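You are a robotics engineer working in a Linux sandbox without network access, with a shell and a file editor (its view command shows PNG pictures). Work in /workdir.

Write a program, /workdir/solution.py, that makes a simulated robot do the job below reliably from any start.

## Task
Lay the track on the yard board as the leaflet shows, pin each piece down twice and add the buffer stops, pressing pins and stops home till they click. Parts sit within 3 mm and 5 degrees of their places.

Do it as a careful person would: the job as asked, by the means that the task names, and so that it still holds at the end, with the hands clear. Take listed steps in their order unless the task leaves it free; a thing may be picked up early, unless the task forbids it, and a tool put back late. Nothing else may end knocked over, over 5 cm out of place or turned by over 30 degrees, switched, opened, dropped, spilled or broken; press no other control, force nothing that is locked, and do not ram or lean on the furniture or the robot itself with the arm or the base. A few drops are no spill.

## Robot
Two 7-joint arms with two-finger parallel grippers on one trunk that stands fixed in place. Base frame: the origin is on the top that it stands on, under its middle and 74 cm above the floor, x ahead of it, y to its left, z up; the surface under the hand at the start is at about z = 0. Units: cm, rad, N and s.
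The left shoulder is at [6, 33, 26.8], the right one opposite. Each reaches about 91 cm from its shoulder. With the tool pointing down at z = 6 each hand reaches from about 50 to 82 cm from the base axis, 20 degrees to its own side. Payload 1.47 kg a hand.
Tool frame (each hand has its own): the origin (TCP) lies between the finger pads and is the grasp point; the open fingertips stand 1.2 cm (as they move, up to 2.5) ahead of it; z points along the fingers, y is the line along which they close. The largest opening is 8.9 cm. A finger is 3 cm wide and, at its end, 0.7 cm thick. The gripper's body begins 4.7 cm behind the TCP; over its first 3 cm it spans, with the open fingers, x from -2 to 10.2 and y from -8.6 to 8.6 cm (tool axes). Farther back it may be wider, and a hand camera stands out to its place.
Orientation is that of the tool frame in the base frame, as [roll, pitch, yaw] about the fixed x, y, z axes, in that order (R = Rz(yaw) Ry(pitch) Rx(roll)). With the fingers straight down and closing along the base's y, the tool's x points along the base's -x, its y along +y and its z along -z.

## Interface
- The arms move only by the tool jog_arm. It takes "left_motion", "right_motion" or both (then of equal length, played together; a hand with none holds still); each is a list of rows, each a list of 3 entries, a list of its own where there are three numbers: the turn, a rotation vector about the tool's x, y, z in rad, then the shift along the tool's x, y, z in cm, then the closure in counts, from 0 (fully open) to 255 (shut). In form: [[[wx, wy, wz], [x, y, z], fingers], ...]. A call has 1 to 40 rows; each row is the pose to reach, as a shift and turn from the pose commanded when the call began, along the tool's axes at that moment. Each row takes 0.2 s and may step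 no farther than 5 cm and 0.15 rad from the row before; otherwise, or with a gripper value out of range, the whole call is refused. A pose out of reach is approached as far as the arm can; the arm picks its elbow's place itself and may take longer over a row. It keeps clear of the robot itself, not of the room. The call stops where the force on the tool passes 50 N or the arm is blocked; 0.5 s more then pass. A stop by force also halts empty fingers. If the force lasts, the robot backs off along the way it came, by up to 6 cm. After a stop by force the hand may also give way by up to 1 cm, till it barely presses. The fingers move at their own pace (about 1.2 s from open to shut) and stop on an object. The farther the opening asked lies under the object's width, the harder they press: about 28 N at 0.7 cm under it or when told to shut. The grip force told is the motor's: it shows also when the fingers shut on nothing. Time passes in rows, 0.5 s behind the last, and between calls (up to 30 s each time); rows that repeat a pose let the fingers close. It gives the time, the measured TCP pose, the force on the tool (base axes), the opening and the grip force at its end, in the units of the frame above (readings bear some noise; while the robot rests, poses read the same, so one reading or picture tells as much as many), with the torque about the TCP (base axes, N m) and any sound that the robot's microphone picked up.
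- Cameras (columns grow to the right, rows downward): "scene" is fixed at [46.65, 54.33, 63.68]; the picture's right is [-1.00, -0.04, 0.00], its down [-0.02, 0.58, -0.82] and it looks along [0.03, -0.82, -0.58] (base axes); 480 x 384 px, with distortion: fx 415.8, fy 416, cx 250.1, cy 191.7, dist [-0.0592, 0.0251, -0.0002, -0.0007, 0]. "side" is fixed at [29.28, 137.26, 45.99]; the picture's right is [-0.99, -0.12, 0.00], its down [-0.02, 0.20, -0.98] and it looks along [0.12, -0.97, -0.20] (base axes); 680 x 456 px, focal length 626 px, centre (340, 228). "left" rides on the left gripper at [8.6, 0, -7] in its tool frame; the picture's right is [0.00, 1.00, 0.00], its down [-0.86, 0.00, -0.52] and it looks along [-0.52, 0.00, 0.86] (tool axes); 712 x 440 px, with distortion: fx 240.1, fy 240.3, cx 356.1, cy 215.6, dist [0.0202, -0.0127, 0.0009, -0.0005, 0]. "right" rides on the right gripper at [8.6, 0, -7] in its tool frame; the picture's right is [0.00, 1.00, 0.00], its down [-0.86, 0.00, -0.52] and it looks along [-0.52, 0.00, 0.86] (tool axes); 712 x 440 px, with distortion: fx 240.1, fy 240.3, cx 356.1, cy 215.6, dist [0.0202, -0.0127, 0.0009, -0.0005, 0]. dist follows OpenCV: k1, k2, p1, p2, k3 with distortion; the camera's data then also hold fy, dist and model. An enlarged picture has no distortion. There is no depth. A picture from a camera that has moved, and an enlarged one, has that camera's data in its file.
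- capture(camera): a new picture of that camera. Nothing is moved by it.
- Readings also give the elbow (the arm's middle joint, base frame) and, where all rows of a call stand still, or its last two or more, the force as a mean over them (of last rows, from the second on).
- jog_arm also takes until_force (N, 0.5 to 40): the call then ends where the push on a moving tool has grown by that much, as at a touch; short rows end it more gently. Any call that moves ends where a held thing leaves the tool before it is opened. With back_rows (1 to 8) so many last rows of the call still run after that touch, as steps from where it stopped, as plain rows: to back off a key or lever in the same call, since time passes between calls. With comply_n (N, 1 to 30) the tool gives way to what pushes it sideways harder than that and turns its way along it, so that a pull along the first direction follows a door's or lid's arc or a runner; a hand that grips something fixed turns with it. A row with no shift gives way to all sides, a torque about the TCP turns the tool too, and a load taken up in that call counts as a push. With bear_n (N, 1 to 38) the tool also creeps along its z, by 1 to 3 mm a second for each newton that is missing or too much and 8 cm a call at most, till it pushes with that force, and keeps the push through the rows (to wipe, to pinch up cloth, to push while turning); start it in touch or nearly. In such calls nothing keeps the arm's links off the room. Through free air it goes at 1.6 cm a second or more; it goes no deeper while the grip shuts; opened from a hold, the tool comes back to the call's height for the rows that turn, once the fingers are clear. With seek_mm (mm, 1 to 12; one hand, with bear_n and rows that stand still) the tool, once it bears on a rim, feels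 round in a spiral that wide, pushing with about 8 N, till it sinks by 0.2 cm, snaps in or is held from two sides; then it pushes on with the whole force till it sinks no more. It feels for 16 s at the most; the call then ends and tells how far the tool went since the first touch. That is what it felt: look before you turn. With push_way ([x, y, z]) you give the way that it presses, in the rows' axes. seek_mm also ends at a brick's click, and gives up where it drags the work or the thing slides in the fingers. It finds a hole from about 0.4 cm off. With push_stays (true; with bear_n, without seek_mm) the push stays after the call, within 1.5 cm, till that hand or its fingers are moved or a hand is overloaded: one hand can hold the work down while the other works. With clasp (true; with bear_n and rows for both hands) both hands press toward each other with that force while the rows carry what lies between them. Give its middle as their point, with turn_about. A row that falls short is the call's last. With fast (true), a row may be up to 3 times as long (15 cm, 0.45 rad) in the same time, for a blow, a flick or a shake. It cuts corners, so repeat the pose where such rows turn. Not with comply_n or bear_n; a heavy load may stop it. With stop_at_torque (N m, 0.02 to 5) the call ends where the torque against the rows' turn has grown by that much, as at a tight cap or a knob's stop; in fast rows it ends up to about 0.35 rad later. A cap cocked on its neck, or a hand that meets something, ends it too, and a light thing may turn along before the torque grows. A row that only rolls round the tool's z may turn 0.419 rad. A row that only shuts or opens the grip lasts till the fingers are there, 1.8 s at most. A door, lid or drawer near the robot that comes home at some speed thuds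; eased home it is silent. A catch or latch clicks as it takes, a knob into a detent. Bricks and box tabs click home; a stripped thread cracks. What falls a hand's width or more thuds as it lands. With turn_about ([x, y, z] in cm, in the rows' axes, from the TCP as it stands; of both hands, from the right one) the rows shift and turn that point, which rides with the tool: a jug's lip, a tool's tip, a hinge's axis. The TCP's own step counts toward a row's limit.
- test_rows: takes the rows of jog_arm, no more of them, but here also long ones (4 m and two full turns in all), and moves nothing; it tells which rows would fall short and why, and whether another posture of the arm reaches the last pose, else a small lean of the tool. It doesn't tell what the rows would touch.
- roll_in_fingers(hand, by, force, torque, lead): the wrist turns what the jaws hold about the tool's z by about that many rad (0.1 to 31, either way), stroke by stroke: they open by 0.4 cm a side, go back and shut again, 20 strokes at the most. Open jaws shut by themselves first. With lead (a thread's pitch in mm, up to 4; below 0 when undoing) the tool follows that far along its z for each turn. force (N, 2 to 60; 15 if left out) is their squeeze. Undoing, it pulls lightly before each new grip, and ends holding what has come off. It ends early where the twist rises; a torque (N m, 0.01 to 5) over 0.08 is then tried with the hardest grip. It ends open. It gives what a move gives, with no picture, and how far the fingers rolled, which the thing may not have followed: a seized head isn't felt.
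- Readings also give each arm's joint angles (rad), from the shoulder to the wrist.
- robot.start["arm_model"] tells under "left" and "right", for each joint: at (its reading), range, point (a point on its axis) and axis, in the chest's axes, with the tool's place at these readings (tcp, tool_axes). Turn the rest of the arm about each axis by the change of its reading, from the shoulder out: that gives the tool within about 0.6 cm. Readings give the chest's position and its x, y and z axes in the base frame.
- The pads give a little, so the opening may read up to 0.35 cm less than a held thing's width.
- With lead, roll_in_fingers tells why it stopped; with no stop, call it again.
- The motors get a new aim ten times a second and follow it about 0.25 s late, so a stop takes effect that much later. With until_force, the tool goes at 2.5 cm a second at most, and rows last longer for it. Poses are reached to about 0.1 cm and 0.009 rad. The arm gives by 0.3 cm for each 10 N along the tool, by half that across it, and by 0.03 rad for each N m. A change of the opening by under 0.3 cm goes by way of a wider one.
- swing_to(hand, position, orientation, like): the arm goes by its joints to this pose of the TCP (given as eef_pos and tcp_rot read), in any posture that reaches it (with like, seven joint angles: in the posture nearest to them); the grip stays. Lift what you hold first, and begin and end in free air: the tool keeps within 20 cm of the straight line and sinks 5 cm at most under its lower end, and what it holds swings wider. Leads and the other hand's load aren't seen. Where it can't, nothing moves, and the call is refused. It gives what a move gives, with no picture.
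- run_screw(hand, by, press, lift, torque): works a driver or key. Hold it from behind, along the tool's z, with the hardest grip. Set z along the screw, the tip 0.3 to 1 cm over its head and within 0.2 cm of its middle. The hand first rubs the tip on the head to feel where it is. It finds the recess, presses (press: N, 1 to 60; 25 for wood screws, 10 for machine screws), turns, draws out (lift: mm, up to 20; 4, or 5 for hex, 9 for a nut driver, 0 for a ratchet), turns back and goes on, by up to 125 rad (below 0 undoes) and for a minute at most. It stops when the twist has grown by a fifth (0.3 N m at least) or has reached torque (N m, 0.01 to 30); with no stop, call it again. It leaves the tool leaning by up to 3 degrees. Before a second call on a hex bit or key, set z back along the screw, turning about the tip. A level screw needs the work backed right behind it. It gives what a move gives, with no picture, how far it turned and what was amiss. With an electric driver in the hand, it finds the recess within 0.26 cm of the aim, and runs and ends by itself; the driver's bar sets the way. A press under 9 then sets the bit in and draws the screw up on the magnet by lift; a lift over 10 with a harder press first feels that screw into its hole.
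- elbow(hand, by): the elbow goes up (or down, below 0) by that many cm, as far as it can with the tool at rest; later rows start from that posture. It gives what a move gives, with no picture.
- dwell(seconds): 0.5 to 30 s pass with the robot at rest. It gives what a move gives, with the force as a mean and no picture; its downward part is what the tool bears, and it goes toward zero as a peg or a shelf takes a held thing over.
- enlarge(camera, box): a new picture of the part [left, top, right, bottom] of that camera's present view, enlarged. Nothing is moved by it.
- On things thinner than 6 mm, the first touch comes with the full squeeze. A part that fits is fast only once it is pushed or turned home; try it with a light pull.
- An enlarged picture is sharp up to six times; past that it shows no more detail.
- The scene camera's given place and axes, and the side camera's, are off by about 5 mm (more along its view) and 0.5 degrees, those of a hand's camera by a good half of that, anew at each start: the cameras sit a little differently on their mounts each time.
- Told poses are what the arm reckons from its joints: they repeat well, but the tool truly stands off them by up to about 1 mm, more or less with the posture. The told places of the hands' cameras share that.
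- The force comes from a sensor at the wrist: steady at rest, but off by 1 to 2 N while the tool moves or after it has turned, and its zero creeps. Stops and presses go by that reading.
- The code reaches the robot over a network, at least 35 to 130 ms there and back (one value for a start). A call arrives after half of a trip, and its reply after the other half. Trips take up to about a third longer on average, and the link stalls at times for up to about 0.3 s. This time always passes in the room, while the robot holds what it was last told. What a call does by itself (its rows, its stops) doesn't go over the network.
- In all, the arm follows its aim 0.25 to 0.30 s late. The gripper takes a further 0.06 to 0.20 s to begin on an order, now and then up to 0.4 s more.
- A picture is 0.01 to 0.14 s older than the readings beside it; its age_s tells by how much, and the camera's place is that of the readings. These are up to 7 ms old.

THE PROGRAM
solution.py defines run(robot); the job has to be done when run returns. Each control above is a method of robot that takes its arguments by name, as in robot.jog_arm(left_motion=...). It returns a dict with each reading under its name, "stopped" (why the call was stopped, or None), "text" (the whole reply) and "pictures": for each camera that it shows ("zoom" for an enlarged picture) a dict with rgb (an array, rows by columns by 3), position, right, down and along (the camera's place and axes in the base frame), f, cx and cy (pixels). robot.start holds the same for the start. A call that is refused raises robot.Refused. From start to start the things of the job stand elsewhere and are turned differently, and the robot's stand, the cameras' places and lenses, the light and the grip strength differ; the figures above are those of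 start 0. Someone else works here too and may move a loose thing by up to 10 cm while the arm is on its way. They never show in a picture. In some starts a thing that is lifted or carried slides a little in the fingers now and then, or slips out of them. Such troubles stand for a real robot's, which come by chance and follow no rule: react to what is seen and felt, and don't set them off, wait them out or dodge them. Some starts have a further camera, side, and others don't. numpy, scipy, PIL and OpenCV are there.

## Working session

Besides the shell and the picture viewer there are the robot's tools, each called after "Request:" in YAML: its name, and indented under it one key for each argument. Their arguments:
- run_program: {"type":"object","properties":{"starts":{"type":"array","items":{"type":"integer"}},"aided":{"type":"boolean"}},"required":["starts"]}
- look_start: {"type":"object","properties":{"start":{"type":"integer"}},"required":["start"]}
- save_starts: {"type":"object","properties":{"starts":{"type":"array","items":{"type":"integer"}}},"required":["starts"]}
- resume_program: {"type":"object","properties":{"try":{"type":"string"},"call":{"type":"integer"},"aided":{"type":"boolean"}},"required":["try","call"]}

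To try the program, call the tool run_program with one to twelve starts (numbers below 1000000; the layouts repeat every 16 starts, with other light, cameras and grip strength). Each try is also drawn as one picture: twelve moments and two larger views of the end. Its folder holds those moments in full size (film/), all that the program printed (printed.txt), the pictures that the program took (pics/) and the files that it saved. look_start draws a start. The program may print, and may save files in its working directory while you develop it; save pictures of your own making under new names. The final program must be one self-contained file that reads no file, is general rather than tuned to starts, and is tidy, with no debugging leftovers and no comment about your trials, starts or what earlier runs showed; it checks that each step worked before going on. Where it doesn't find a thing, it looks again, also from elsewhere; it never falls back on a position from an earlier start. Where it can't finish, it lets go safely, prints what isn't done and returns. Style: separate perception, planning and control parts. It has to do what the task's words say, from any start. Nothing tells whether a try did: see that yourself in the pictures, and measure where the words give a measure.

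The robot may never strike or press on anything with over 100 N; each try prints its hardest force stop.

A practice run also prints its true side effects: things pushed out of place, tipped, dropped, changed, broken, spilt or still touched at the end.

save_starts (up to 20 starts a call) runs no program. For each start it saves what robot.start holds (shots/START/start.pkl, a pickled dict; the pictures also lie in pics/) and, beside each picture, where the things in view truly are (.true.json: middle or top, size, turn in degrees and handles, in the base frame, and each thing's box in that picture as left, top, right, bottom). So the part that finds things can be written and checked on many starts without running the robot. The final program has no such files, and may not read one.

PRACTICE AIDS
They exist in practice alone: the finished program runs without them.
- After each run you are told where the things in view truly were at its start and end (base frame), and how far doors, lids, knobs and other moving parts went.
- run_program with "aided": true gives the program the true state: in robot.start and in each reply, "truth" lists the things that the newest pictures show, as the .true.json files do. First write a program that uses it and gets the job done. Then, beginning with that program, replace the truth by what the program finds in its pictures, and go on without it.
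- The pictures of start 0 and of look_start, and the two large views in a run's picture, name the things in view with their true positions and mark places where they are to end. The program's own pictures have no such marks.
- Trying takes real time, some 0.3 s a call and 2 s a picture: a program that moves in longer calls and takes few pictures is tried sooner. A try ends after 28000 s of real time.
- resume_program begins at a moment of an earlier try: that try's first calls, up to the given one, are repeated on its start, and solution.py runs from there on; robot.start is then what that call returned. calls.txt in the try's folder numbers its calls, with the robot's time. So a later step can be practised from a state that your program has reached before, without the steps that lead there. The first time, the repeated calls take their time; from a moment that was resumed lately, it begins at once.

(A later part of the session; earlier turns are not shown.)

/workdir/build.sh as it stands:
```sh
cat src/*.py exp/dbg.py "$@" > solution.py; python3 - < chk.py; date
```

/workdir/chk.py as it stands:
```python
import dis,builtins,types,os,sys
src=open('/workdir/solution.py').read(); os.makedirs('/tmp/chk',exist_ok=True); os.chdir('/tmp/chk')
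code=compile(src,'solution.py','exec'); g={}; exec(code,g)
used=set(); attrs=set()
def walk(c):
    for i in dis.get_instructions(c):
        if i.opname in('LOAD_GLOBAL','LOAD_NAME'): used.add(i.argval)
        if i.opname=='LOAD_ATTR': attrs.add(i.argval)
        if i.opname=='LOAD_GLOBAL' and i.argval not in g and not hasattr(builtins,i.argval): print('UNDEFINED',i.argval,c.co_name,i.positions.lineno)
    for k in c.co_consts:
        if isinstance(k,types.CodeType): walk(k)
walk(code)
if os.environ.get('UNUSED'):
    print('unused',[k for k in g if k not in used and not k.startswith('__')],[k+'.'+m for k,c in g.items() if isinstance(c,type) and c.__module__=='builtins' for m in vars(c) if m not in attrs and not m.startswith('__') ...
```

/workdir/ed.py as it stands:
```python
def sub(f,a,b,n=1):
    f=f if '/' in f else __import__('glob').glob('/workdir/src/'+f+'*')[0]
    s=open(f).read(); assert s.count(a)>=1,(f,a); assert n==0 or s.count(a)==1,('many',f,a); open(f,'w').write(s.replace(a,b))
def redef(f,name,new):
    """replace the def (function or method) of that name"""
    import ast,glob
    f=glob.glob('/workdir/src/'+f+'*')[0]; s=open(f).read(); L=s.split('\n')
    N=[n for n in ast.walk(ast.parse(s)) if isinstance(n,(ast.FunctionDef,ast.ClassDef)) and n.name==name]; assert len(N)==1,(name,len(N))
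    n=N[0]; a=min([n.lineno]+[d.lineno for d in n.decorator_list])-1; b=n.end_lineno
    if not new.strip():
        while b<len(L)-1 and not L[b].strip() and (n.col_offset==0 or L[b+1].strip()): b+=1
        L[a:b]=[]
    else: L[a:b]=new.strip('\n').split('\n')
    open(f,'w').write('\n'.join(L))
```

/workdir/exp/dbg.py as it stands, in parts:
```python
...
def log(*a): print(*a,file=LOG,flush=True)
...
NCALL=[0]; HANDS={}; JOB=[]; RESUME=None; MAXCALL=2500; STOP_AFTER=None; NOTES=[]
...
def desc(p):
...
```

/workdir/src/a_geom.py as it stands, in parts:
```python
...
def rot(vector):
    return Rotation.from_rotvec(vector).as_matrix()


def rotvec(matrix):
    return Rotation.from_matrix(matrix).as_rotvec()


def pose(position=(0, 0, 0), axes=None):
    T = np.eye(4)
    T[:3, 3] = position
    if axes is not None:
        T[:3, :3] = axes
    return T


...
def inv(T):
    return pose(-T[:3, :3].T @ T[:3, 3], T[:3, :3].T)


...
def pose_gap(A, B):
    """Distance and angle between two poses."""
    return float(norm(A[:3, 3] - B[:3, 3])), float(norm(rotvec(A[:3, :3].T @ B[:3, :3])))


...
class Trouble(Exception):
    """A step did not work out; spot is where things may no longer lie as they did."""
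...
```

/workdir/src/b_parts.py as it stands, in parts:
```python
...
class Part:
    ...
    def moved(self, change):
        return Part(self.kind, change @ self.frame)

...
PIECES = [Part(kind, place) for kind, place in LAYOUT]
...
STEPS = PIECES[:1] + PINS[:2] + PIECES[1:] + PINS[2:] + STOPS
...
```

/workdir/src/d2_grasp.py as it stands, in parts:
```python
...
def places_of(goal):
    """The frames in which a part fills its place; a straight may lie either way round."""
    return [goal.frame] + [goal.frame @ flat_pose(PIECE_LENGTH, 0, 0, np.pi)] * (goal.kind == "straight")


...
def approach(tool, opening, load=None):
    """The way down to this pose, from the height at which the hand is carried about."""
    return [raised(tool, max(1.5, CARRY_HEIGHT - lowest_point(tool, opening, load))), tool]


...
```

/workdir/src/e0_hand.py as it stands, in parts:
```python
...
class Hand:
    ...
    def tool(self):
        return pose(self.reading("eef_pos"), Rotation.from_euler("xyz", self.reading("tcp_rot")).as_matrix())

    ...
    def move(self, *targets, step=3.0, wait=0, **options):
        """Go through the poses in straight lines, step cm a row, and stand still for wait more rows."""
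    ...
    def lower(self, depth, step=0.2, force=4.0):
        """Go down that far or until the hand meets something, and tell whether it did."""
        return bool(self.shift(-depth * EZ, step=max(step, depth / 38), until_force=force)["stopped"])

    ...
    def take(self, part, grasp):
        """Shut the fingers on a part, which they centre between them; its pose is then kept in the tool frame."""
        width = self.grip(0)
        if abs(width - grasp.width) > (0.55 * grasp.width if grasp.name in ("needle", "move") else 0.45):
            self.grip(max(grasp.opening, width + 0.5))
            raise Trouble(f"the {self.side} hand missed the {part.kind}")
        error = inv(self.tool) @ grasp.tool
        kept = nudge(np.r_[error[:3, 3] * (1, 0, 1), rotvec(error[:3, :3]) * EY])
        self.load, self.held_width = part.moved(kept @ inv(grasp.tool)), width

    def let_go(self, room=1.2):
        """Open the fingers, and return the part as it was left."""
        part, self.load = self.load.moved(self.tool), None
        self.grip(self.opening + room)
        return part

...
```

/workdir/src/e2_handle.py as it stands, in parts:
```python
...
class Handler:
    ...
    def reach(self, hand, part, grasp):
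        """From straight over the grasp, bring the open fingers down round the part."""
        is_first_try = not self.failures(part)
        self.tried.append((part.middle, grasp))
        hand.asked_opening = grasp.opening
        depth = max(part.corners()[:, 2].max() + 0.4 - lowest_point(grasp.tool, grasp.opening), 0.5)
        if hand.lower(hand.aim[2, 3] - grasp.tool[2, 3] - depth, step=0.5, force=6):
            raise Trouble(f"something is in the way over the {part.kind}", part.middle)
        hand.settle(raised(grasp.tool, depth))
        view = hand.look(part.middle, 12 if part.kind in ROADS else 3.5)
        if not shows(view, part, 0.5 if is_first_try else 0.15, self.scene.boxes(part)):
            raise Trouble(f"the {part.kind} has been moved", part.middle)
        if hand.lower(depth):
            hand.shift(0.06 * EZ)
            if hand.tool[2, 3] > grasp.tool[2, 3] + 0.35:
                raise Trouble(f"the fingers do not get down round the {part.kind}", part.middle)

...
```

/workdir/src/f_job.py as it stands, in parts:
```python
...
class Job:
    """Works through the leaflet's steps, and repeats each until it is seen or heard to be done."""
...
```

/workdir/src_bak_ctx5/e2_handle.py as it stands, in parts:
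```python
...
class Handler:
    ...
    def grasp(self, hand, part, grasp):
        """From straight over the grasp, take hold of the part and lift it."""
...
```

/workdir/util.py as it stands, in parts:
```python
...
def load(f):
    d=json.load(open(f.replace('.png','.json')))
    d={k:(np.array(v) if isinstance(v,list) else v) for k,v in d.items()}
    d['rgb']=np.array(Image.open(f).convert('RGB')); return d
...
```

View /workdir/v/a.png

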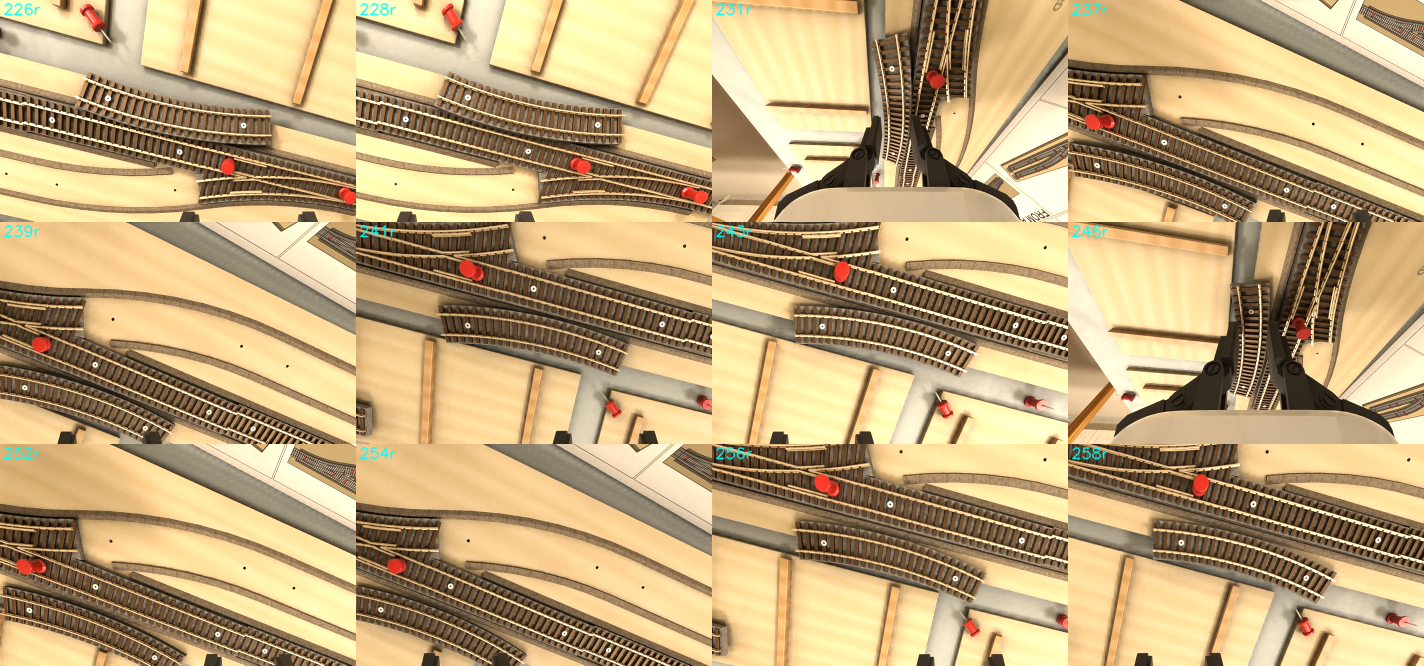

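```bash
cd /workdir && head -8 exp/e10.py exp/e11.py exp/e12.py | cut -c1-140; cat src/c3_track.py; grep -h '^!!.*lost the \(curve\|straight\|point\)' runs/*/log.txt | wc -l; ls -d runs/0[23]*_* | wc -l
```

```text
==> exp/e10.py <==
def stereo(hands,point,radius,distance,across=None,nearby=()):
    best=None
    for lean in (0,20*DEG,35*DEG):
        for rank,h in enumerate(hands):
            pairs,costs=stereo_choices(point,distance,h.mount,across,h.planner.room,nearby,lean)
            if pairs:
                tot=h.strains(pairs)+costs+2*rank
                if best is None or tot.min()<best[0]: best=(tot.min(),h,pairs,costs)

==> exp/e11.py <==
def run(robot):
    J=Job(robot); R=J.right; sc=J.scene; B=sc.bench
    p=min(sc.loose,key=lambda q:norm(uv(q.middle)[:2]-(-6.5,-11.2)))
    def tru():
        R.look(); log('T',[(uv(t['centre']),t['yaw'],t['tilt']) for t in J.link.readings['truth'] if 'straight' in t['name']])
    yaw=bearing(-B[:3,0])
    def at(u,v,z): return backed(pose(apply(B,(u,v,z)),pointing_down(yaw)),2.48)
    u,v,_=uv(p.middle)

==> exp/e12.py <==
def _work(self):
    self.scout.get_bearings(self.link.robot.start["pictures"])
    H=self.handler; sc=self.scene; left,right=self.left,self.right
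    Scene.in_cork=lambda s,p: p.kind=='pin' and abs(p.frame[2,2])>.9 and np.all(np.abs(apply(inv(s.tray),p.middle)[:2])<CORK_HALF+.3) and p.
    bd=Hand.bear_down; Hand.bear_down=lambda h,f: bd(h,32)
    global HEAD_GRIP; HEAD_GRIP=.85
    rise=Hand.rise; N=[int(self.link.robot.start["pictures"]['scene']['rgb'].sum())]
    def tz(h):
def disc(radius, cell, inner=-1.0):
    reach = int(np.ceil(radius / cell)) + 1
    distance = np.hypot(*np.mgrid[-reach:reach + 1, -reach:reach + 1]) * cell
    weights = np.clip((radius - distance) / cell + 0.5, 0, 1) * np.clip((distance - inner) / cell + 0.5, 0, 1)
    return np.float32(weights / weights.sum())


def ring_scores(blue, cell):
    """High where a white ring on a dark ground is centred."""
    ring = np.min([cv2.filter2D(blue, -1, part) for part in quarters(disc(0.25, cell, 0.1))], axis=0)
    ground = cv2.filter2D(blue, -1, disc(0.56, cell, 0.38))
    return (ring - ground) / (ring + ground + 40)


def quarters(kernel):
    half = len(kernel) // 2
    y, x = np.mgrid[-half:half + 1, -half:half + 1]
    parts = [kernel * (x * np.cos(a) + y * np.sin(a) >= 0.6 * np.hypot(x, y)) for a in np.arange(8) * 45 * DEG]
    return [np.float32(part / part.sum()) for part in parts]


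def find_ring(view, guess, reach):
    """The middle of the white ring near the guess, on its level, or None."""
    cell = 0.03
    blue, places = patch(view, view.rgb[..., 2], guess, reach + 0.6, cell)
    place, score = peak_place(np.where(norm(places - guess) < reach, ring_scores(blue, cell), -1), places)
    if score < 0.15:
        return None
    sharp = cv2.filter2D(blue, -1, disc(0.27, cell, 0.1)) - cv2.filter2D(blue, -1, disc(0.36, cell, 0.27))
    return peak_place(np.where(norm(places - place) < 0.12, sharp, -255), places)[0]


def flat_fit(model, seen, z):
    """The level pose at height z that lays the model's points on the seen ones."""
    a, b = (np.asarray(points)[:, :2] @ (1, 1j) for points in (model, seen))
    spin = np.exp(1j * np.angle(np.sum((b - b.mean()) * np.conj(a - a.mean()))))
    origin = b.mean() - spin * a.mean()
    return flat_pose(origin.real, origin.imag, z, np.angle(spin))


def ring_candidates(view, centre, radius):
    cell = max(0.06, 0.8 / view.scale(centre))
    blue, places = patch(view, view.rgb[..., 2], centre * LEVEL + 2.4 * EZ, radius, cell)
    scores = ring_scores(blue, cell)
    peaks = places[(scores == ndimage.maximum_filter(scores, int(1 / cell))) & (scores > 0.13)]
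    return view.project(peaks[in_sight(view, peaks, 3)])


def find_rings(views, centre, radius):
    rings = []
    for pixels in itertools.product(*(ring_candidates(view, centre, radius) for view in views)):
        point, miss = triangulate(views, pixels)
        if miss < 0.3 and 0.2 < point[2] < 5.5:
            seen = [find_ring(view, point, 0.3) for view in views]
            if all(place is not None for place in seen):
                rings.append(triangulate(views, [view.project(place) for view, place in zip(views, seen)])[0])
    return rings


def rail_contrast(view, frame, bend, shares):
    """How much brighter than their surroundings the rails of that road show."""
    offsets = np.arange(-14, 15) * 0.025
    points = np.array([[road(bend, shares, side + offset) for offset in offsets] for side in (-0.86, 0.86)])
    strips = np.log(sample(view.gray, view.project(apply(frame, points + TRACK_HEIGHT * EZ))) + 10)
    ridges = strips[:, 10:-10] - np.maximum(strips[:, :-20], strips[:, 20:])
    return float(np.clip(ridges, -0.3, 0.6).mean(axis=(0, 2)).max())


def piece_pose(kind, rings):
    """The pose of a piece whose rings are at these two places, if it does not lean sideways."""
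    def between(first, second):
        along = unit(second - first)
        return pose((first + second) / 2, axes_from(EZ - along[2] * along, along))

    return between(*rings) @ inv(between(*rings_of(kind)))


def find_pieces(views, centre, radius):
    """The track pieces whose rings both show within that radius, told apart by their rails."""
    def rails(frame, bend, start):
        return np.mean([rail_contrast(view, frame, bend, np.linspace(start, 0.97, 80)) for view in views])

    guesses = []
    for rings in itertools.permutations(find_rings(views, centre, radius), 2):
        for kind, bends in ROADS.items():
            if abs(norm(rings[1] - rings[0]) - norm(np.diff(rings_of(kind), axis=0)[0])) < 0.3:
                frame = piece_pose(kind, rings)
                main = rails(frame, bends[0], 0.03)
                branch = sum(rails(frame, bend, 0.65) - 0.5 * main for bend in bends[1:])
                if main + branch > 0.36:
                    guesses.append((main + branch, Part(kind, frame), np.array(rings)))
    pieces, used = [], np.full((1, 3), np.inf)
    for score, piece, rings in sorted(guesses, key=lambda guess: -guess[0]):
        if norm(rings[:, None] - used).min() > 1:
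            piece.cost = score
            pieces.append(piece)
            used = np.vstack([used, rings])
    return pieces


5
78
```

```bash
cd /workdir && tail -n +9 exp/e11.py | cut -c1-200; f=$(grep -l "^T \[" runs/*/log.txt | head -1); echo $f; cut -c1-120 $f | head -40
```

```text
    R.grip(2.5); R.travel([approach(at(u,v,1),2.5)]); R.settle(at(u,v,2.2)); R.lower(1.8,.1,3); log('T touch both',R.tool[2,3]-2.48); R.look(p.middle,4)
    R.grip(0); log('T w',R.opening); R.shift(3*EZ,step=1); tru(); R.lower(3,.2); R.grip(2.5); R.shift(3*EZ); 
    R.grip(0); R.settle(at(u,v-.8,2.2)); R.lower(1.8,.1,3); log('T touch rail',R.tool[2,3]-2.44)
    R.shift(-3*B[:3,0],step=.3,bear_n=4); log('T',R.force); R.shift(3*EZ); tru()
runs/015_start12/log.txt
# 1 jog_a r t 165.0 [66.48, -55.91, 8.45] F [0.1, 0.0, 0.2] w 1.16 28.0   
# 2 enlarge right [297, 215, 416, 289]
# 3 jog_a r t 165.9 [66.43, -55.84, 7.48] F [0.0, -0.1, 0.0] w 1.16 27.4   
# 4 jog_a r t 166.7 [66.31, -55.88, 7.31] F [0.2, -0.1, 0.2] w 1.16 27.8   
# 5 jog_a r t 167.5 [66.32, -55.94, 7.26] F [0.0, 0.1, -0.1] w 1.16 28.4   
# 6 jog_a r t 168.3 [66.42, -55.92, 7.35] F [0.0, 0.0, -0.2] w 1.16 28.0   
# 7 jog_a r t 170.5 [66.44, -55.95, 7.12] F [-0.9, 0.3, 3.2] w 1.16 27.8   
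T [0.11 0.01 0.  ] (0, 0) [-0.11 -0.02 -0.07] [0.85 0.42 3.2 ]
# 8 jog_a r t 171.5 [66.39, -55.94, 7.55] F [-0.1, 0.0, -0.2] w 1.16 27.6   
# 9 jog_a r t 172.3 [66.44, -55.89, 8.42] F [-0.2, 0.0, -0.2] w 1.16 28.0   
# 10 enlarge right [297, 215, 416, 289]
# 11 jog_a r t 173.2 [66.4, -55.81, 7.39] F [-0.1, -0.1, 0.1] w 1.16 27.8   
# 12 jog_a r t 174.0 [66.24, -55.82, 7.35] F [0.0, -0.1, 0.1] w 1.16 28.1   
# 13 jog_a r t 174.8 [66.23, -55.81, 7.34] F [0.0, -0.2, -0.1] w 1.16 27.8   
# 14 jog_a r t 175.5 [66.37, -55.79, 7.37] F [0.0, -0.2, 0.1] w 1.16 27.5   
# 15 jog_a r t 177.7 [66.34, -55.77, 6.92] F [0.1, -0.1, 0.2] w 1.16 27.6   
T [0.11 0.   0.  ] (0.1, 0) [ 0.1  -0.07 -0.27] [-0.14  0.    0.2 ]
# 16 jog_a r t 178.7 [66.34, -55.86, 7.47] F [0.0, -0.1, -0.2] w 1.16 28.2   
# 17 jog_a r t 179.6 [66.45, -55.95, 8.4] F [-0.1, -0.1, -0.3] w 1.16 28.6   
# 18 enlarge right [297, 215, 416, 289]
# 19 jog_a r t 180.4 [66.48, -55.97, 7.45] F [0.0, -0.1, 0.0] w 1.16 28.2   
# 20 jog_a r t 181.2 [66.45, -56.0, 7.29] F [0.2, -0.1, 0.1] w 1.16 27.9   
# 21 jog_a r t 182.0 [66.44, -56.04, 7.27] F [0.0, 0.1, 0.0] w 1.16 27.9   
# 22 jog_a r t 182.8 [66.43, -55.93, 7.41] F [-0.1, -0.1, 0.0] w 1.16 27.8   
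# 23 jog_a r t 185.0 [66.43, -55.95, 7.11] F [-0.3, 0.1, 2.4] w 1.16 27.9   
T [0.08 0.03 0.  ] (-0.1, 0) [-0.06 -0.03 -0.08] [0.28 0.14 2.4 ]
# 24 jog_a r t 186.0 [66.39, -56.01, 7.54] F [-0.1, 0.2, 0.0] w 1.16 28.4   
# 25 jog_a r t 186.9 [66.47, -55.88, 8.38] F [0.1, -0.2, -0.4] w 1.16 28.1   
# 26 enlarge right [297, 215, 416, 289]
# 27 jog_a r t 187.8 [66.23, -55.7, 7.32] F [0.0, 0.2, 0.3] w 1.16 28.0   
# 28 jog_a r t 188.6 [66.37, -55.81, 7.48] F [0.1, -0.1, -0.1] w 1.16 27.6   
# 29 jog_a r t 189.3 [66.18, -55.69, 7.27] F [0.1, -0.3, 0.1] w 1.16 27.8   
# 30 jog_a r t 190.2 [66.21, -55.81, 7.3] F [-0.3, 0.1, 0.0] w 1.16 27.4   
# 31 jog_a r t 192.3 [66.25, -55.82, 6.98] F [-0.1, 0.1, 0.0] w 1.16 27.8   
T [ 0.09 -0.01  0.  ] (0.2, 0) [ 0.15  0.04 -0.21] [ 0.14 -0.    0.  ]
# 32 jog_a r t 193.3 [66.24, -55.79, 7.53] F [0.0, 0.0, 0.0] w 1.16 27.6   
# 33 jog_a r t 194.1 [66.48, -55.89, 8.43] F [-0.3, 0.0, -0.1] w 1.16 27.4   
# 34 enlarge right [297, 215, 416, 289]
# 35 jog_a r t 195.2 [66.56, -56.05, 7.42] F [0.0, 0.0, -0.1] w 1.16 28.0   
# 36 jog_a r t 196.0 [66.54, -56.04, 7.38] F [-0.1, 0.0, -0.1] w 1.16 28.2   
```

```bash
cd /workdir && f=$(grep -l "touch both" runs/*/log.txt | head -1); echo $f; sed 's/stopped in row \([0-9]*\).*/S\1/' $f | cut -c1-170 | head -30
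```

```text
runs/026_start33/log.txt
# 213 jog r t315 [-0.29 -4.47 15.16] F [-0.3  0.6 -0.2] w 2.48   
# 214 swi r t318 [ -6.51 -11.24   8.64] F [0.  0.3 0. ] w 2.48   
# 215 jog r t319 [ -6.52 -11.26   4.71] F [-0.1  0.8 -0.4] w 2.48   
# 216 jog r t322 [ -6.5  -11.25   3.35] F [ 0.1 -0.3  0.6] w 2.48 uf S16
T touch both 0.8700000000000001
# 217 pic r
# 218 jog r t324 [ -6.48 -11.24   3.39] F [-0.2  0.   1.9] w 1.89   
T w 1.89
# 219 jog r t325 [ -6.48 -11.19   6.39] F [ 0.3 -0.2  0.1] w 1.89   
# 220 pic r
T [(array([-30.66, -22.87,   1.8 ]), 132.0, 0), (array([ -6.5 , -11.24,   3.5 ]), 135.0, 0), (array([-30.32, -15.87,   1.8 ]), 132.0, 0)]
# 221 jog r t329 [ -6.53 -11.22   3.41] F [-0.2  0.1  1.3] w 1.89 uf  
# 222 jog r t330 [ -6.51 -11.2    3.38] F [ 0.  -0.1 -0.4] w 2.52   
# 223 jog r t331 [ -6.51 -11.16   6.36] F [-0.3 -0.1 -0.4] w 2.52   
# 224 jog r t333 [ -6.52 -11.17   6.35] F [-0.4 -0.2 -0.3] w 0.0   
# 225 jog r t334 [ -6.56 -12.01   4.7 ] F [-0.5 -0.3  0.3] w 0.0   
# 226 jog r t337 [ -6.55 -12.01   3.54] F [0.  0.  0.2] w 0.0 uf S15
T touch rail 1.1
# 227 jog r t340 [ -9.57 -11.98   3.52] F [-0.4  1.   3.4] w 0.0   
T [-0.4  1.   3.4]
# 228 jog r t341 [ -9.48 -11.89   6.38] F [ 0.4 -0.5  0. ] w 0.0   
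# 229 pic r
T [(array([-30.66, -22.87,   1.8 ]), 132.0, 0), (array([ -9.4 , -11.17,   0.5 ]), 134.0, 0), (array([-30.32, -15.87,   1.8 ]), 132.0, 0)]
```

```bash
cd /workdir && python3 - <<'E'
from ed import *
sub('e2','''        """From straight over the grasp, bring the open fingers down round the part."""''','''        """From straight over the grasp, bring the open fingers down round the part; at rails, till they touch."""''')
sub('e2','''        if hand.lower(depth):
''','''        if hand.lower(depth + 0.6 * (grasp.name == "rails")):
''')
sub('e0','error[:3, 3] * (1, 0, 1)','error[:3, 3] * (1, 0, grasp.name != "rails")')
E
cat > exp/e15.py <<'E'
MAXCALL=700
STEPS[:]=PIECES
_sp=Job.set_piece; DROPS=collections.Counter()
def _set(self,hand,goal):
    k=len(self.scene.done); DROPS[k]+=1
    if DROPS[k]<=2:
        rng=np.random.default_rng(NCALL[0]+int(hand.tool[0,3]*100))
        tools=[p@inv(hand.load.frame) for p in places_of(goal)]
        t=min((approach(t,hand.opening,hand.load)[0] for t in tools),key=lambda t:pose_gap(t,hand.aim)[1])
        s=rng.uniform(0.3,1.0); ch=inv(hand.aim)@t
        if pose_gap(t,hand.aim)[1]<1.5: hand.move(hand.aim@pose(s*ch[:3,3],rot(s*rotvec(ch[:3,:3]))))
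        log('DROP',desc(hand.load.moved(hand.tool)))
        raise Trouble('dropped',hand.let_go().middle)
    return _sp(self,hand,goal)
Job.set_piece=_set
E
sh build.sh exp/e15.py;  W=250 ./lg 036_81 655 700 | sed 's/stopped in row \([0-9]*\).*/S\1/' | grep -v 'pic [lr]\|REFUSED\|jog' | cut -c1-170
```

```text
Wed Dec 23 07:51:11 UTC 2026
STEP 15 call 657
> attempt  stop(31.75,-16.83,3.50|-135,0)
> measure_place  stop(31.75,-16.83,3.50|-135,0)
# 658 swi l t1008 [ 45.81 -47.56  20.06] F [0.4 0.1 0.1] w 2.32   
# 659 swi r t1012 [28.69 -4.63 13.53] F [-0.1  2.3  1.8] w 1.88   
PAIR 660 662 x [15.53, -15.18, 2.1] 6 cpu0.4 doubts tray 
= find_in_both   [26.2  3.8  2.1] -> [26.22  3.91  2.03]
> find  
> inspect  stop(53.35,-9.94,2.00|-83,0) right
> observe  [53.3 -9.9  2. ] r5 right stop(53.35,-9.94,2.00|-83,0)
!! 662 observe the right arm finds no clear way
> recover  None
STEP 15 call 662
> attempt  stop(31.75,-16.83,3.50|-135,0)
> measure_place  stop(31.75,-16.83,3.50|-135,0)
# 663 swi r t1016 [28.57 -4.57 13.5 ] F [-0.1  2.3  1.7] w 1.88   
PAIR 664 666 x [15.44, -15.25, 2.1] 6 cpu0.3 doubts tray 
= find_in_both   [26.22  3.91  2.1 ] -> [26.19  3.91  2.08]
> find  
> inspect  stop(53.35,-9.94,2.00|-83,0) right
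> observe  [53.3 -9.9  2. ] r5 right stop(53.35,-9.94,2.00|-83,0)
# 667 swi r t1021 [18.87 -7.35 17.08] F [-0.2  1.8  1.4] w 1.88   
# 668 swi r t1022 [ 38.83 -15.91  10.69] F [-0.1  1.9  1.4] w 1.88   
# 669 swi r t1025 [ 43.51 -14.19  10.79] F [0.  1.4 1.2] w 1.88   
!! 669 observe the right arm finds no clear way
> recover  None
STEP 15 call 669
> attempt  stop(31.75,-16.83,3.50|-135,0)
> measure_place  stop(31.75,-16.83,3.50|-135,0)
# 670 swi r t1027 [28.62 -4.6  13.54] F [-0.2  2.   1.9] w 1.88   
PAIR 671 673 x [15.46, -15.27, 2.1] 6 cpu0.2 doubts tray 
= find_in_both   [26.19  3.91  2.1 ] -> [26.22  3.91  2.08]
> find  
> inspect  stop(53.35,-9.94,2.00|-83,0) right
> observe  [53.3 -9.9  2. ] r5 right stop(53.35,-9.94,2.00|-83,0)
# 674 swi r t1031 [ 48.67 -18.61  11.67] F [-0.1  2.4  1.6] w 1.88   
PAIR 675 677 x [6.06, 13.73, 2.0] 5 cpu0.1 doubts tray 
!! 677 inspect the stop is not where it was
> recover  [53.35 -9.94  2.  ]
> observe  [53.3 -9.9  1. ] r15
# 679 swi r t1036 [-23.55  -0.86  20.06] F [0.2 0.6 0.6] w 1.88   
# 680 swi l t1040 [44.93 -3.16 21.76] F [-0.1 -0.2  0.1] w 2.32   
PAIR 681 683 x [6.06, 13.73, 1.0] 15 cpu1.8 stop(53.38,-10.05,2.00|-83,0) doubts tray 
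STEP 15 call 683
> attempt  stop(31.75,-16.83,3.50|-135,0)
> measure_place  stop(31.75,-16.83,3.50|-135,0)
# 684 swi r t1046 [28.74 -4.53 13.52] F [-0.5  1.8  1.7] w 1.88   
PAIR 685 687 x [15.44, -15.25, 2.1] 6 cpu0.2 doubts tray 
= find_in_both   [26.22  3.91  2.1 ] -> [26.2   3.91  2.05]
> find  
> inspect  stop(53.38,-10.05,2.00|-83,0) right
> observe  [ 53.4 -10.    2. ] r5 right stop(53.38,-10.05,2.00|-83,0)
# 688 swi l t1049 [60.83 -3.18 27.76] F [0.2 0.  0. ] w 2.32   
# 689 swi l t1052 [ 45.78 -47.58  25.98] F [0.  0.3 0.3] w 2.32   
# 690 swi l t1053 [ 45.8  -47.52  20.04] F [-0.2  0.3  0.1] w 2.32   
# 691 swi r t1055 [ 48.63 -18.63  11.61] F [-0.1  2.2  1.6] w 1.88   
PAIR 692 694 x [6.11, 13.83, 2.0] 5 cpu0.1 doubts tray 
!! 694 inspect the stop is not where it was
> recover  [ 53.38 -10.05   2.  ]
> observe  [ 53.4 -10.    1. ] r15
# 696 swi r t1062 [-23.48  -1.02  20.01] F [-0.1  0.1  0.6] w 1.88   
# 697 swi l t1064 [44.99 -3.22 21.75] F [ 0.5  0.1 -0.1] w 2.32   
PAIR 698 700 x [6.11, 13.83, 1.0] 15 cpu2.0 stop(53.40,-10.04,2.00|-83,0) doubts tray 
> stand_clear 
> recover 
```

Request:
run_program:
  starts: [80,81,83,85,88,91]
  aided: true

```text
start 80: the program ran to its end; ended at 110 s after 58 calls; force stops 0; side effects: none; picture: runs/038_start80/film.png
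truly, at the start (base frame, cm): yard board middle [47.4, -41.7, 1.6], turned 135.0 degrees; ballasted track point middle [51.8, -20.9, 1.8], turned 135.0 degrees; ballasted straight track middle [83.7, -49.1, 1.8], turned 134.0 degrees; ballasted straight track middle [70.1, -35.2, 1.8], turned 134.0 degrees; ballasted curved track middle [65.1, -40.1, 1.8], turned 134.0 degrees; ballasted straight track middle [78.7, -54.0, 1.8], turned 134.0 degrees; push pin middle [17.7, -7.6, 0.6], turned -118.0 degrees; push pin middle [27.0, -3.3, 0.6], turned -128.0 degrees; push pin middle [41.4, -3.1, 1.2], turned 147.0 degrees; push pin middle [28.8, 7.6, 0.6], turned 78.0 degrees; push pin middle [42.8, 1.2, 0.6], turned -20.0 degrees; push pin middle [60.0, -15.0, 0.6], turned -55.0 degrees; push pin middle [30.7, -13.1, 0.6], turned 147.0 degrees; push pin middle [45.7, -26.2, 1.6], turned 5.0 degrees; push pin middle [54.6, -31.5, 1.2], turned -177.0 degrees; push pin middle [45.8, -9.1, 1.2], turned 0.0 degrees
truly, at the end (base frame, cm): yard board middle [47.4, -41.7, 1.6], turned 135.0 degrees; ballasted track point middle [55.3, -32.9, 2.4], turned 135.0 degrees; ballasted straight track middle [83.7, -49.1, 1.8], turned 134.0 degrees; ballasted straight track middle [70.1, -35.2, 1.8], turned 134.0 degrees; ballasted curved track middle [65.1, -40.1, 1.8], turned 134.0 degrees; ballasted straight track middle [78.7, -54.0, 1.8], turned 134.0 degrees; push pin middle [17.7, -7.6, 0.6], turned -118.0 degrees; push pin middle [27.0, -3.3, 0.6], turned -128.0 degrees; push pin middle [41.4, -3.1, 1.2], turned 147.0 degrees; push pin middle [28.8, 7.6, 0.6], turned 78.0 degrees; push pin middle [42.8, 1.2, 0.6], turned -20.0 degrees; push pin middle [60.0, -15.0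, 0.6], turned -55.0 degrees; push pin middle [30.7, -13.1, 0.6], turned 147.0 degrees; push pin middle [45.7, -26.2, 1.6], turned 5.0 degrees; push pin middle [54.5, -31.5, 1.2], turned -177.0 degrees; push pin middle [45.8, -9.1, 1.2], turned 0.0 degrees
Giving up: the point does not go into its place
Not done: 1 x point, 3 x straight, 1 x curve
58 calls 1 troubles

start 81: the program ran to its end; ended at 107 s after 55 calls; force stops 0; side effects: none; picture: runs/038_start81/film.png
truly, at the start (base frame, cm): yard board middle [36.8, -31.1, 1.6], turned 135.0 degrees; ballasted track point middle [41.2, -10.3, 1.8], turned 135.0 degrees; ballasted straight track middle [74.7, -36.7, 1.8], turned 132.0 degrees; ballasted straight track middle [61.6, -22.4, 1.8], turned 132.0 degrees; ballasted curved track middle [56.4, -27.1, 1.8], turned 132.0 degrees; ballasted straight track middle [69.5, -41.4, 1.8], turned 132.0 degrees; push pin middle [37.8, -14.7, 1.2], turned 155.0 degrees; push pin middle [19.9, 14.6, 0.6], turned 79.0 degrees; push pin middle [49.1, -6.3, 0.6], turned -122.0 degrees; push pin middle [16.0, 11.5, 0.6], turned 109.0 degrees; push pin middle [44.8, -2.2, 0.6], turned -121.0 degrees; push pin middle [24.5, 14.4, 1.2], turned -38.0 degrees; push pin middle [19.4, 18.9, 0.6], turned 164.0 degrees; push pin middle [42.0, 1.7, 1.6], turned 152.0 degrees; push pin middle [10.1, 0.7, 0.6], turned -156.0 degrees; push pin middle [44.1, 0.9, 0.6], turned 167.0 degrees
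truly, at the end (base frame, cm): yard board middle [36.8, -31.1, 1.6], turned 135.0 degrees; ballasted track point middle [49.9, -31.0, 2.0], turned 133.0 degrees; ballasted straight track middle [74.7, -36.7, 1.8], turned 132.0 degrees; ballasted straight track middle [61.6, -22.4, 1.8], turned 132.0 degrees; ballasted curved track middle [56.4, -27.1, 1.8], turned 132.0 degrees; ballasted straight track middle [69.5, -41.4, 1.8], turned 132.0 degrees; push pin middle [37.9, -14.8, 1.2], turned 155.0 degrees; push pin middle [19.9, 14.6, 0.6], turned 79.0 degrees; push pin middle [49.1, -6.3, 0.6], turned -122.0 degrees; push pin middle [16.0, 11.5, 0.6], turned 109.0 degrees; push pin middle [44.8, -2.2, 0.6], turned -121.0 degrees; push pin middle [24.7, 14.3, 1.2], turned -38.0 degrees; push pin middle [19.4, 18.9, 0.6], turned 164.0 degrees; push pin middle [42.0, 1.7, 1.6], turned 152.0 degrees; push pin middle [10.1, 0.7, 0.6], turned -156.0 degrees; push pin middle [44.1, 0.9, 0.6], turned 167.0 degrees
Giving up: the point does not go into its place
Not done: 1 x point, 3 x straight, 1 x curve
55 calls 1 troubles

start 83: the program ran to its end; ended at 103 s after 56 calls; force stops 0; side effects: none; picture: runs/038_start83/film.png
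truly, at the start (base frame, cm): yard board middle [43.9, -31.1, 1.6], turned 135.0 degrees; ballasted track point middle [48.2, -10.3, 1.8], turned 135.0 degrees; ballasted straight track middle [82.6, -37.2, 1.8], turned 139.0 degrees; ballasted straight track middle [67.9, -24.6, 1.8], turned 139.0 degrees; ballasted curved track middle [63.3, -29.9, 1.8], turned 139.0 degrees; ballasted straight track middle [78.0, -42.5, 1.8], turned 139.0 degrees; push pin middle [19.6, 1.0, 0.6], turned -175.0 degrees; push pin middle [31.6, 7.5, 1.2], turned 44.0 degrees; push pin middle [25.5, 0.2, 0.6], turned 91.0 degrees; push pin middle [42.0, 10.2, 0.6], turned 150.0 degrees; push pin middle [16.8, 9.7, 0.6], turned 156.0 degrees; push pin middle [60.0, -6.6, 0.6], turned 113.0 degrees; push pin middle [30.8, 12.0, 1.2], turned 118.0 degrees; push pin middle [16.2, -8.5, 0.6], turned -136.0 degrees; push pin middle [19.6, 12.2, 0.6], turned 3.0 degrees; push pin middle [37.7, 2.8, 1.2], turned -172.0 degrees
truly, at the end (base frame, cm): yard board middle [43.9, -31.1, 1.6], turned 135.0 degrees; ballasted track point middle [52.9, -27.1, 2.3], turned 129.0 degrees; ballasted straight track middle [82.6, -37.2, 1.8], turned 139.0 degrees; ballasted straight track middle [67.9, -24.6, 1.8], turned 139.0 degrees; ballasted curved track middle [63.3, -29.9, 1.8], turned 139.0 degrees; ballasted straight track middle [78.0, -42.5, 1.8], turned 139.0 degrees; push pin middle [19.6, 1.0, 0.6], turned -175.0 degrees; push pin middle [31.6, 7.5, 1.2], turned 44.0 degrees; push pin middle [25.5, 0.2, 0.6], turned 91.0 degrees; push pin middle [42.0, 10.2, 0.6], turned 150.0 degrees; push pin middle [16.8, 9.7, 0.6], turned 156.0 degrees; push pin middle [60.0, -6.6, 0.6],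 turned 113.0 degrees; push pin middle [30.8, 12.0, 1.2], turned 118.0 degrees; push pin middle [16.2, -8.5, 0.6], turned -136.0 degrees; push pin middle [19.6, 12.2, 0.6], turned 3.0 degrees; push pin middle [37.7, 2.8, 1.2], turned -172.0 degrees
Giving up: the point does not go into its place
Not done: 1 x point, 3 x straight, 1 x curve
56 calls 1 troubles

start 85: the program ran to its end; ended at 116 s after 58 calls; force stops 0; side effects: none; picture: runs/038_start85/film.png
truly, at the start (base frame, cm): yard board middle [47.4, -41.7, 1.6], turned 135.0 degrees; ballasted track point middle [51.8, -20.9, 1.8], turned 135.0 degrees; ballasted straight track middle [85.3, -47.9, 1.8], turned 132.0 degrees; ballasted straight track middle [72.3, -33.5, 1.8], turned 132.0 degrees; ballasted curved track middle [67.1, -38.2, 1.8], turned 132.0 degrees; ballasted straight track middle [80.1, -52.6, 1.8], turned 132.0 degrees; push pin middle [44.5, -25.5, 0.6], turned 59.0 degrees; push pin middle [32.7, 3.7, 0.6], turned -16.0 degrees; push pin middle [42.8, 1.7, 0.6], turned 16.0 degrees; push pin middle [50.8, -27.8, 1.2], turned -161.0 degrees; push pin middle [27.5, -13.6, 0.6], turned 144.0 degrees; push pin middle [52.9, -7.2, 0.6], turned -120.0 degrees; push pin middle [36.9, -3.3, 1.2], turned 45.0 degrees; push pin middle [41.1, -20.0, 0.7], turned -46.0 degrees; push pin middle [37.1, -13.4, 2.5], turned 153.0 degrees; push pin middle [20.3, -9.5, 0.6], turned 104.0 degrees
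truly, at the end (base frame, cm): yard board middle [47.4, -41.7, 1.6], turned 135.0 degrees; ballasted track point middle [61.0, -51.6, 2.8], turned 134.0 degrees; ballasted straight track middle [85.3, -47.9, 1.8], turned 132.0 degrees; ballasted straight track middle [72.3, -33.5, 1.8], turned 132.0 degrees; ballasted curved track middle [67.1, -38.2, 1.8], turned 132.0 degrees; ballasted straight track middle [80.1, -52.6, 1.8], turned 132.0 degrees; push pin middle [44.5, -25.5, 0.6], turned 59.0 degrees; push pin middle [32.7, 3.7, 0.6], turned -16.0 degrees; push pin middle [42.8, 1.7, 0.6], turned 16.0 degrees; push pin middle [50.8, -27.8, 1.2], turned -161.0 degrees; push pin middle [27.5, -13.6, 0.6], turned 144.0 degrees; push pin middle [52.9, -7.2, 0.6], turned -120.0 degrees; push pin middle [36.9, -3.3, 1.2], turned 45.0 degrees; push pin middle [41.1, -20.0, 0.7], turned -46.0 degrees; push pin middle [37.1, -13.4, 2.5], turned 153.0 degrees; push pin middle [20.3, -9.5, 0.6], turned 104.0 degrees
Giving up: the point does not go into its place
Not done: 1 x point, 3 x straight, 1 x curve
58 calls 1 troubles

start 88: the program ran to its end; ended at 110 s after 55 calls; force stops 0; side effects: none; picture: runs/038_start88/film.png
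truly, at the start (base frame, cm): yard board middle [43.9, -31.1, 1.6], turned 135.0 degrees; ballasted track point middle [48.2, -10.3, 1.8], turned 135.0 degrees; ballasted straight track middle [81.2, -37.9, 1.8], turned 135.0 degrees; ballasted straight track middle [67.5, -24.2, 1.8], turned 135.0 degrees; ballasted curved track middle [62.5, -29.1, 1.8], turned 135.0 degrees; ballasted straight track middle [76.2, -42.8, 1.8], turned 135.0 degrees; push pin middle [50.2, -2.3, 1.2], turned -101.0 degrees; push pin middle [57.5, -17.2, 0.6], turned -47.0 degrees; push pin middle [16.5, 2.0, 0.6], turned -45.0 degrees; push pin middle [18.3, -11.1, 0.6], turned -29.0 degrees; push pin middle [10.9, -2.0, 0.6], turned 174.0 degrees; push pin middle [22.8, -1.0, 0.6], turned 24.0 degrees; push pin middle [43.7, 7.2, 0.6], turned 77.0 degrees; push pin middle [43.9, -13.7, 1.2], turned 166.0 degrees; push pin middle [37.7, 1.4, 1.2], turned 69.0 degrees; push pin middle [24.3, 11.7, 0.6], turned -22.0 degrees
truly, at the end (base frame, cm): yard board middle [43.9, -31.1, 1.6], turned 135.0 degrees; ballasted track point middle [48.2, -10.3, 1.8], turned 134.0 degrees; ballasted straight track middle [81.2, -37.9, 1.8], turned 135.0 degrees; ballasted straight track middle [67.5, -24.2, 1.8], turned 135.0 degrees; ballasted curved track middle [62.5, -29.1, 1.8], turned 135.0 degrees; ballasted straight track middle [76.2, -42.8, 1.8], turned 135.0 degrees; push pin middle [50.2, -2.3, 1.2], turned -101.0 degrees; push pin middle [57.5, -17.2, 0.6], turned -47.0 degrees; push pin middle [16.5, 2.0, 0.6], turned -45.0 degrees; push pin middle [18.3, -11.1, 0.6], turned -29.0 degrees; push pin middle [10.9, -2.0, 0.6], turned 174.0 degrees; push pin middle [22.8,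 -1.0, 0.6], turned 24.0 degrees; push pin middle [43.7, 7.2, 0.6], turned 77.0 degrees; push pin middle [43.9, -13.7, 1.2], turned 166.0 degrees; push pin middle [37.7, 1.4, 1.2], turned 69.0 degrees; push pin middle [24.3, 11.7, 0.6], turned -22.0 degrees
Giving up: the point does not go into its place
Not done: 1 x point, 3 x straight, 1 x curve
55 calls 1 troubles

start 91: the program ran to its end; ended at 115 s after 56 calls; force stops 0; side effects: none; picture: runs/038_start91/film.png
truly, at the start (base frame, cm): yard board middle [47.4, -41.7, 1.6], turned 135.0 degrees; ballasted track point middle [51.8, -20.9, 1.8], turned 135.0 degrees; ballasted straight track middle [85.3, -48.8, 1.8], turned 132.0 degrees; ballasted straight track middle [72.4, -34.3, 1.8], turned 132.0 degrees; ballasted curved track middle [67.2, -38.9, 1.8], turned 132.0 degrees; ballasted straight track middle [80.1, -53.4, 1.8], turned 132.0 degrees; push pin middle [54.4, -15.6, 1.2], turned 147.0 degrees; push pin middle [52.3, -7.8, 0.6], turned -52.0 degrees; push pin middle [53.2, -29.8, 1.2], turned 45.0 degrees; push pin middle [42.1, -3.2, 1.2], turned -155.0 degrees; push pin middle [27.8, -11.0, 0.6], turned -32.0 degrees; push pin middle [45.7, -0.5, 0.6], turned 158.0 degrees; push pin middle [35.6, -4.4, 2.4], turned -159.0 degrees; push pin middle [18.5, -14.4, 0.6], turned -22.0 degrees; push pin middle [54.5, -10.3, 0.6], turned 132.0 degrees; push pin middle [43.1, 4.2, 0.6], turned -92.0 degrees
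truly, at the end (base frame, cm): yard board middle [47.4, -41.7, 1.6], turned 135.0 degrees; ballasted track point middle [57.2, -36.6, 1.1], turned 129.0 degrees; ballasted straight track middle [85.3, -48.8, 1.8], turned 132.0 degrees; ballasted straight track middle [72.4, -34.3, 1.8], turned 132.0 degrees; ballasted curved track middle [67.2, -38.9, 1.8], turned 132.0 degrees; ballasted straight track middle [80.1, -53.4, 1.8], turned 132.0 degrees; push pin middle [54.3, -15.5, 1.2], turned 147.0 degrees; push pin middle [52.3, -7.8, 0.6], turned -52.0 degrees; push pin middle [54.0, -29.0, 1.2], turned 78.0 degrees; push pin middle [42.0, -3.3, 1.2], turned -155.0 degrees; push pin middle [27.8, -11.0, 0.6], turned -32.0 degrees; push pin middle [45.7, -0.5, 0.6], turned 158.0 degrees; push pin middle [35.6, -4.4, 2.4], turned -159.0 degrees; push pin middle [18.5, -14.4, 0.6], turned -22.0 degrees; push pin middle [54.5, -10.3, 0.6], turned 132.0 degrees; push pin middle [43.1, 4.2, 0.6], turned -92.0 degrees
Giving up: the point does not go into its place
Not done: 1 x point, 3 x straight, 1 x curve
56 calls 1 troubles
```

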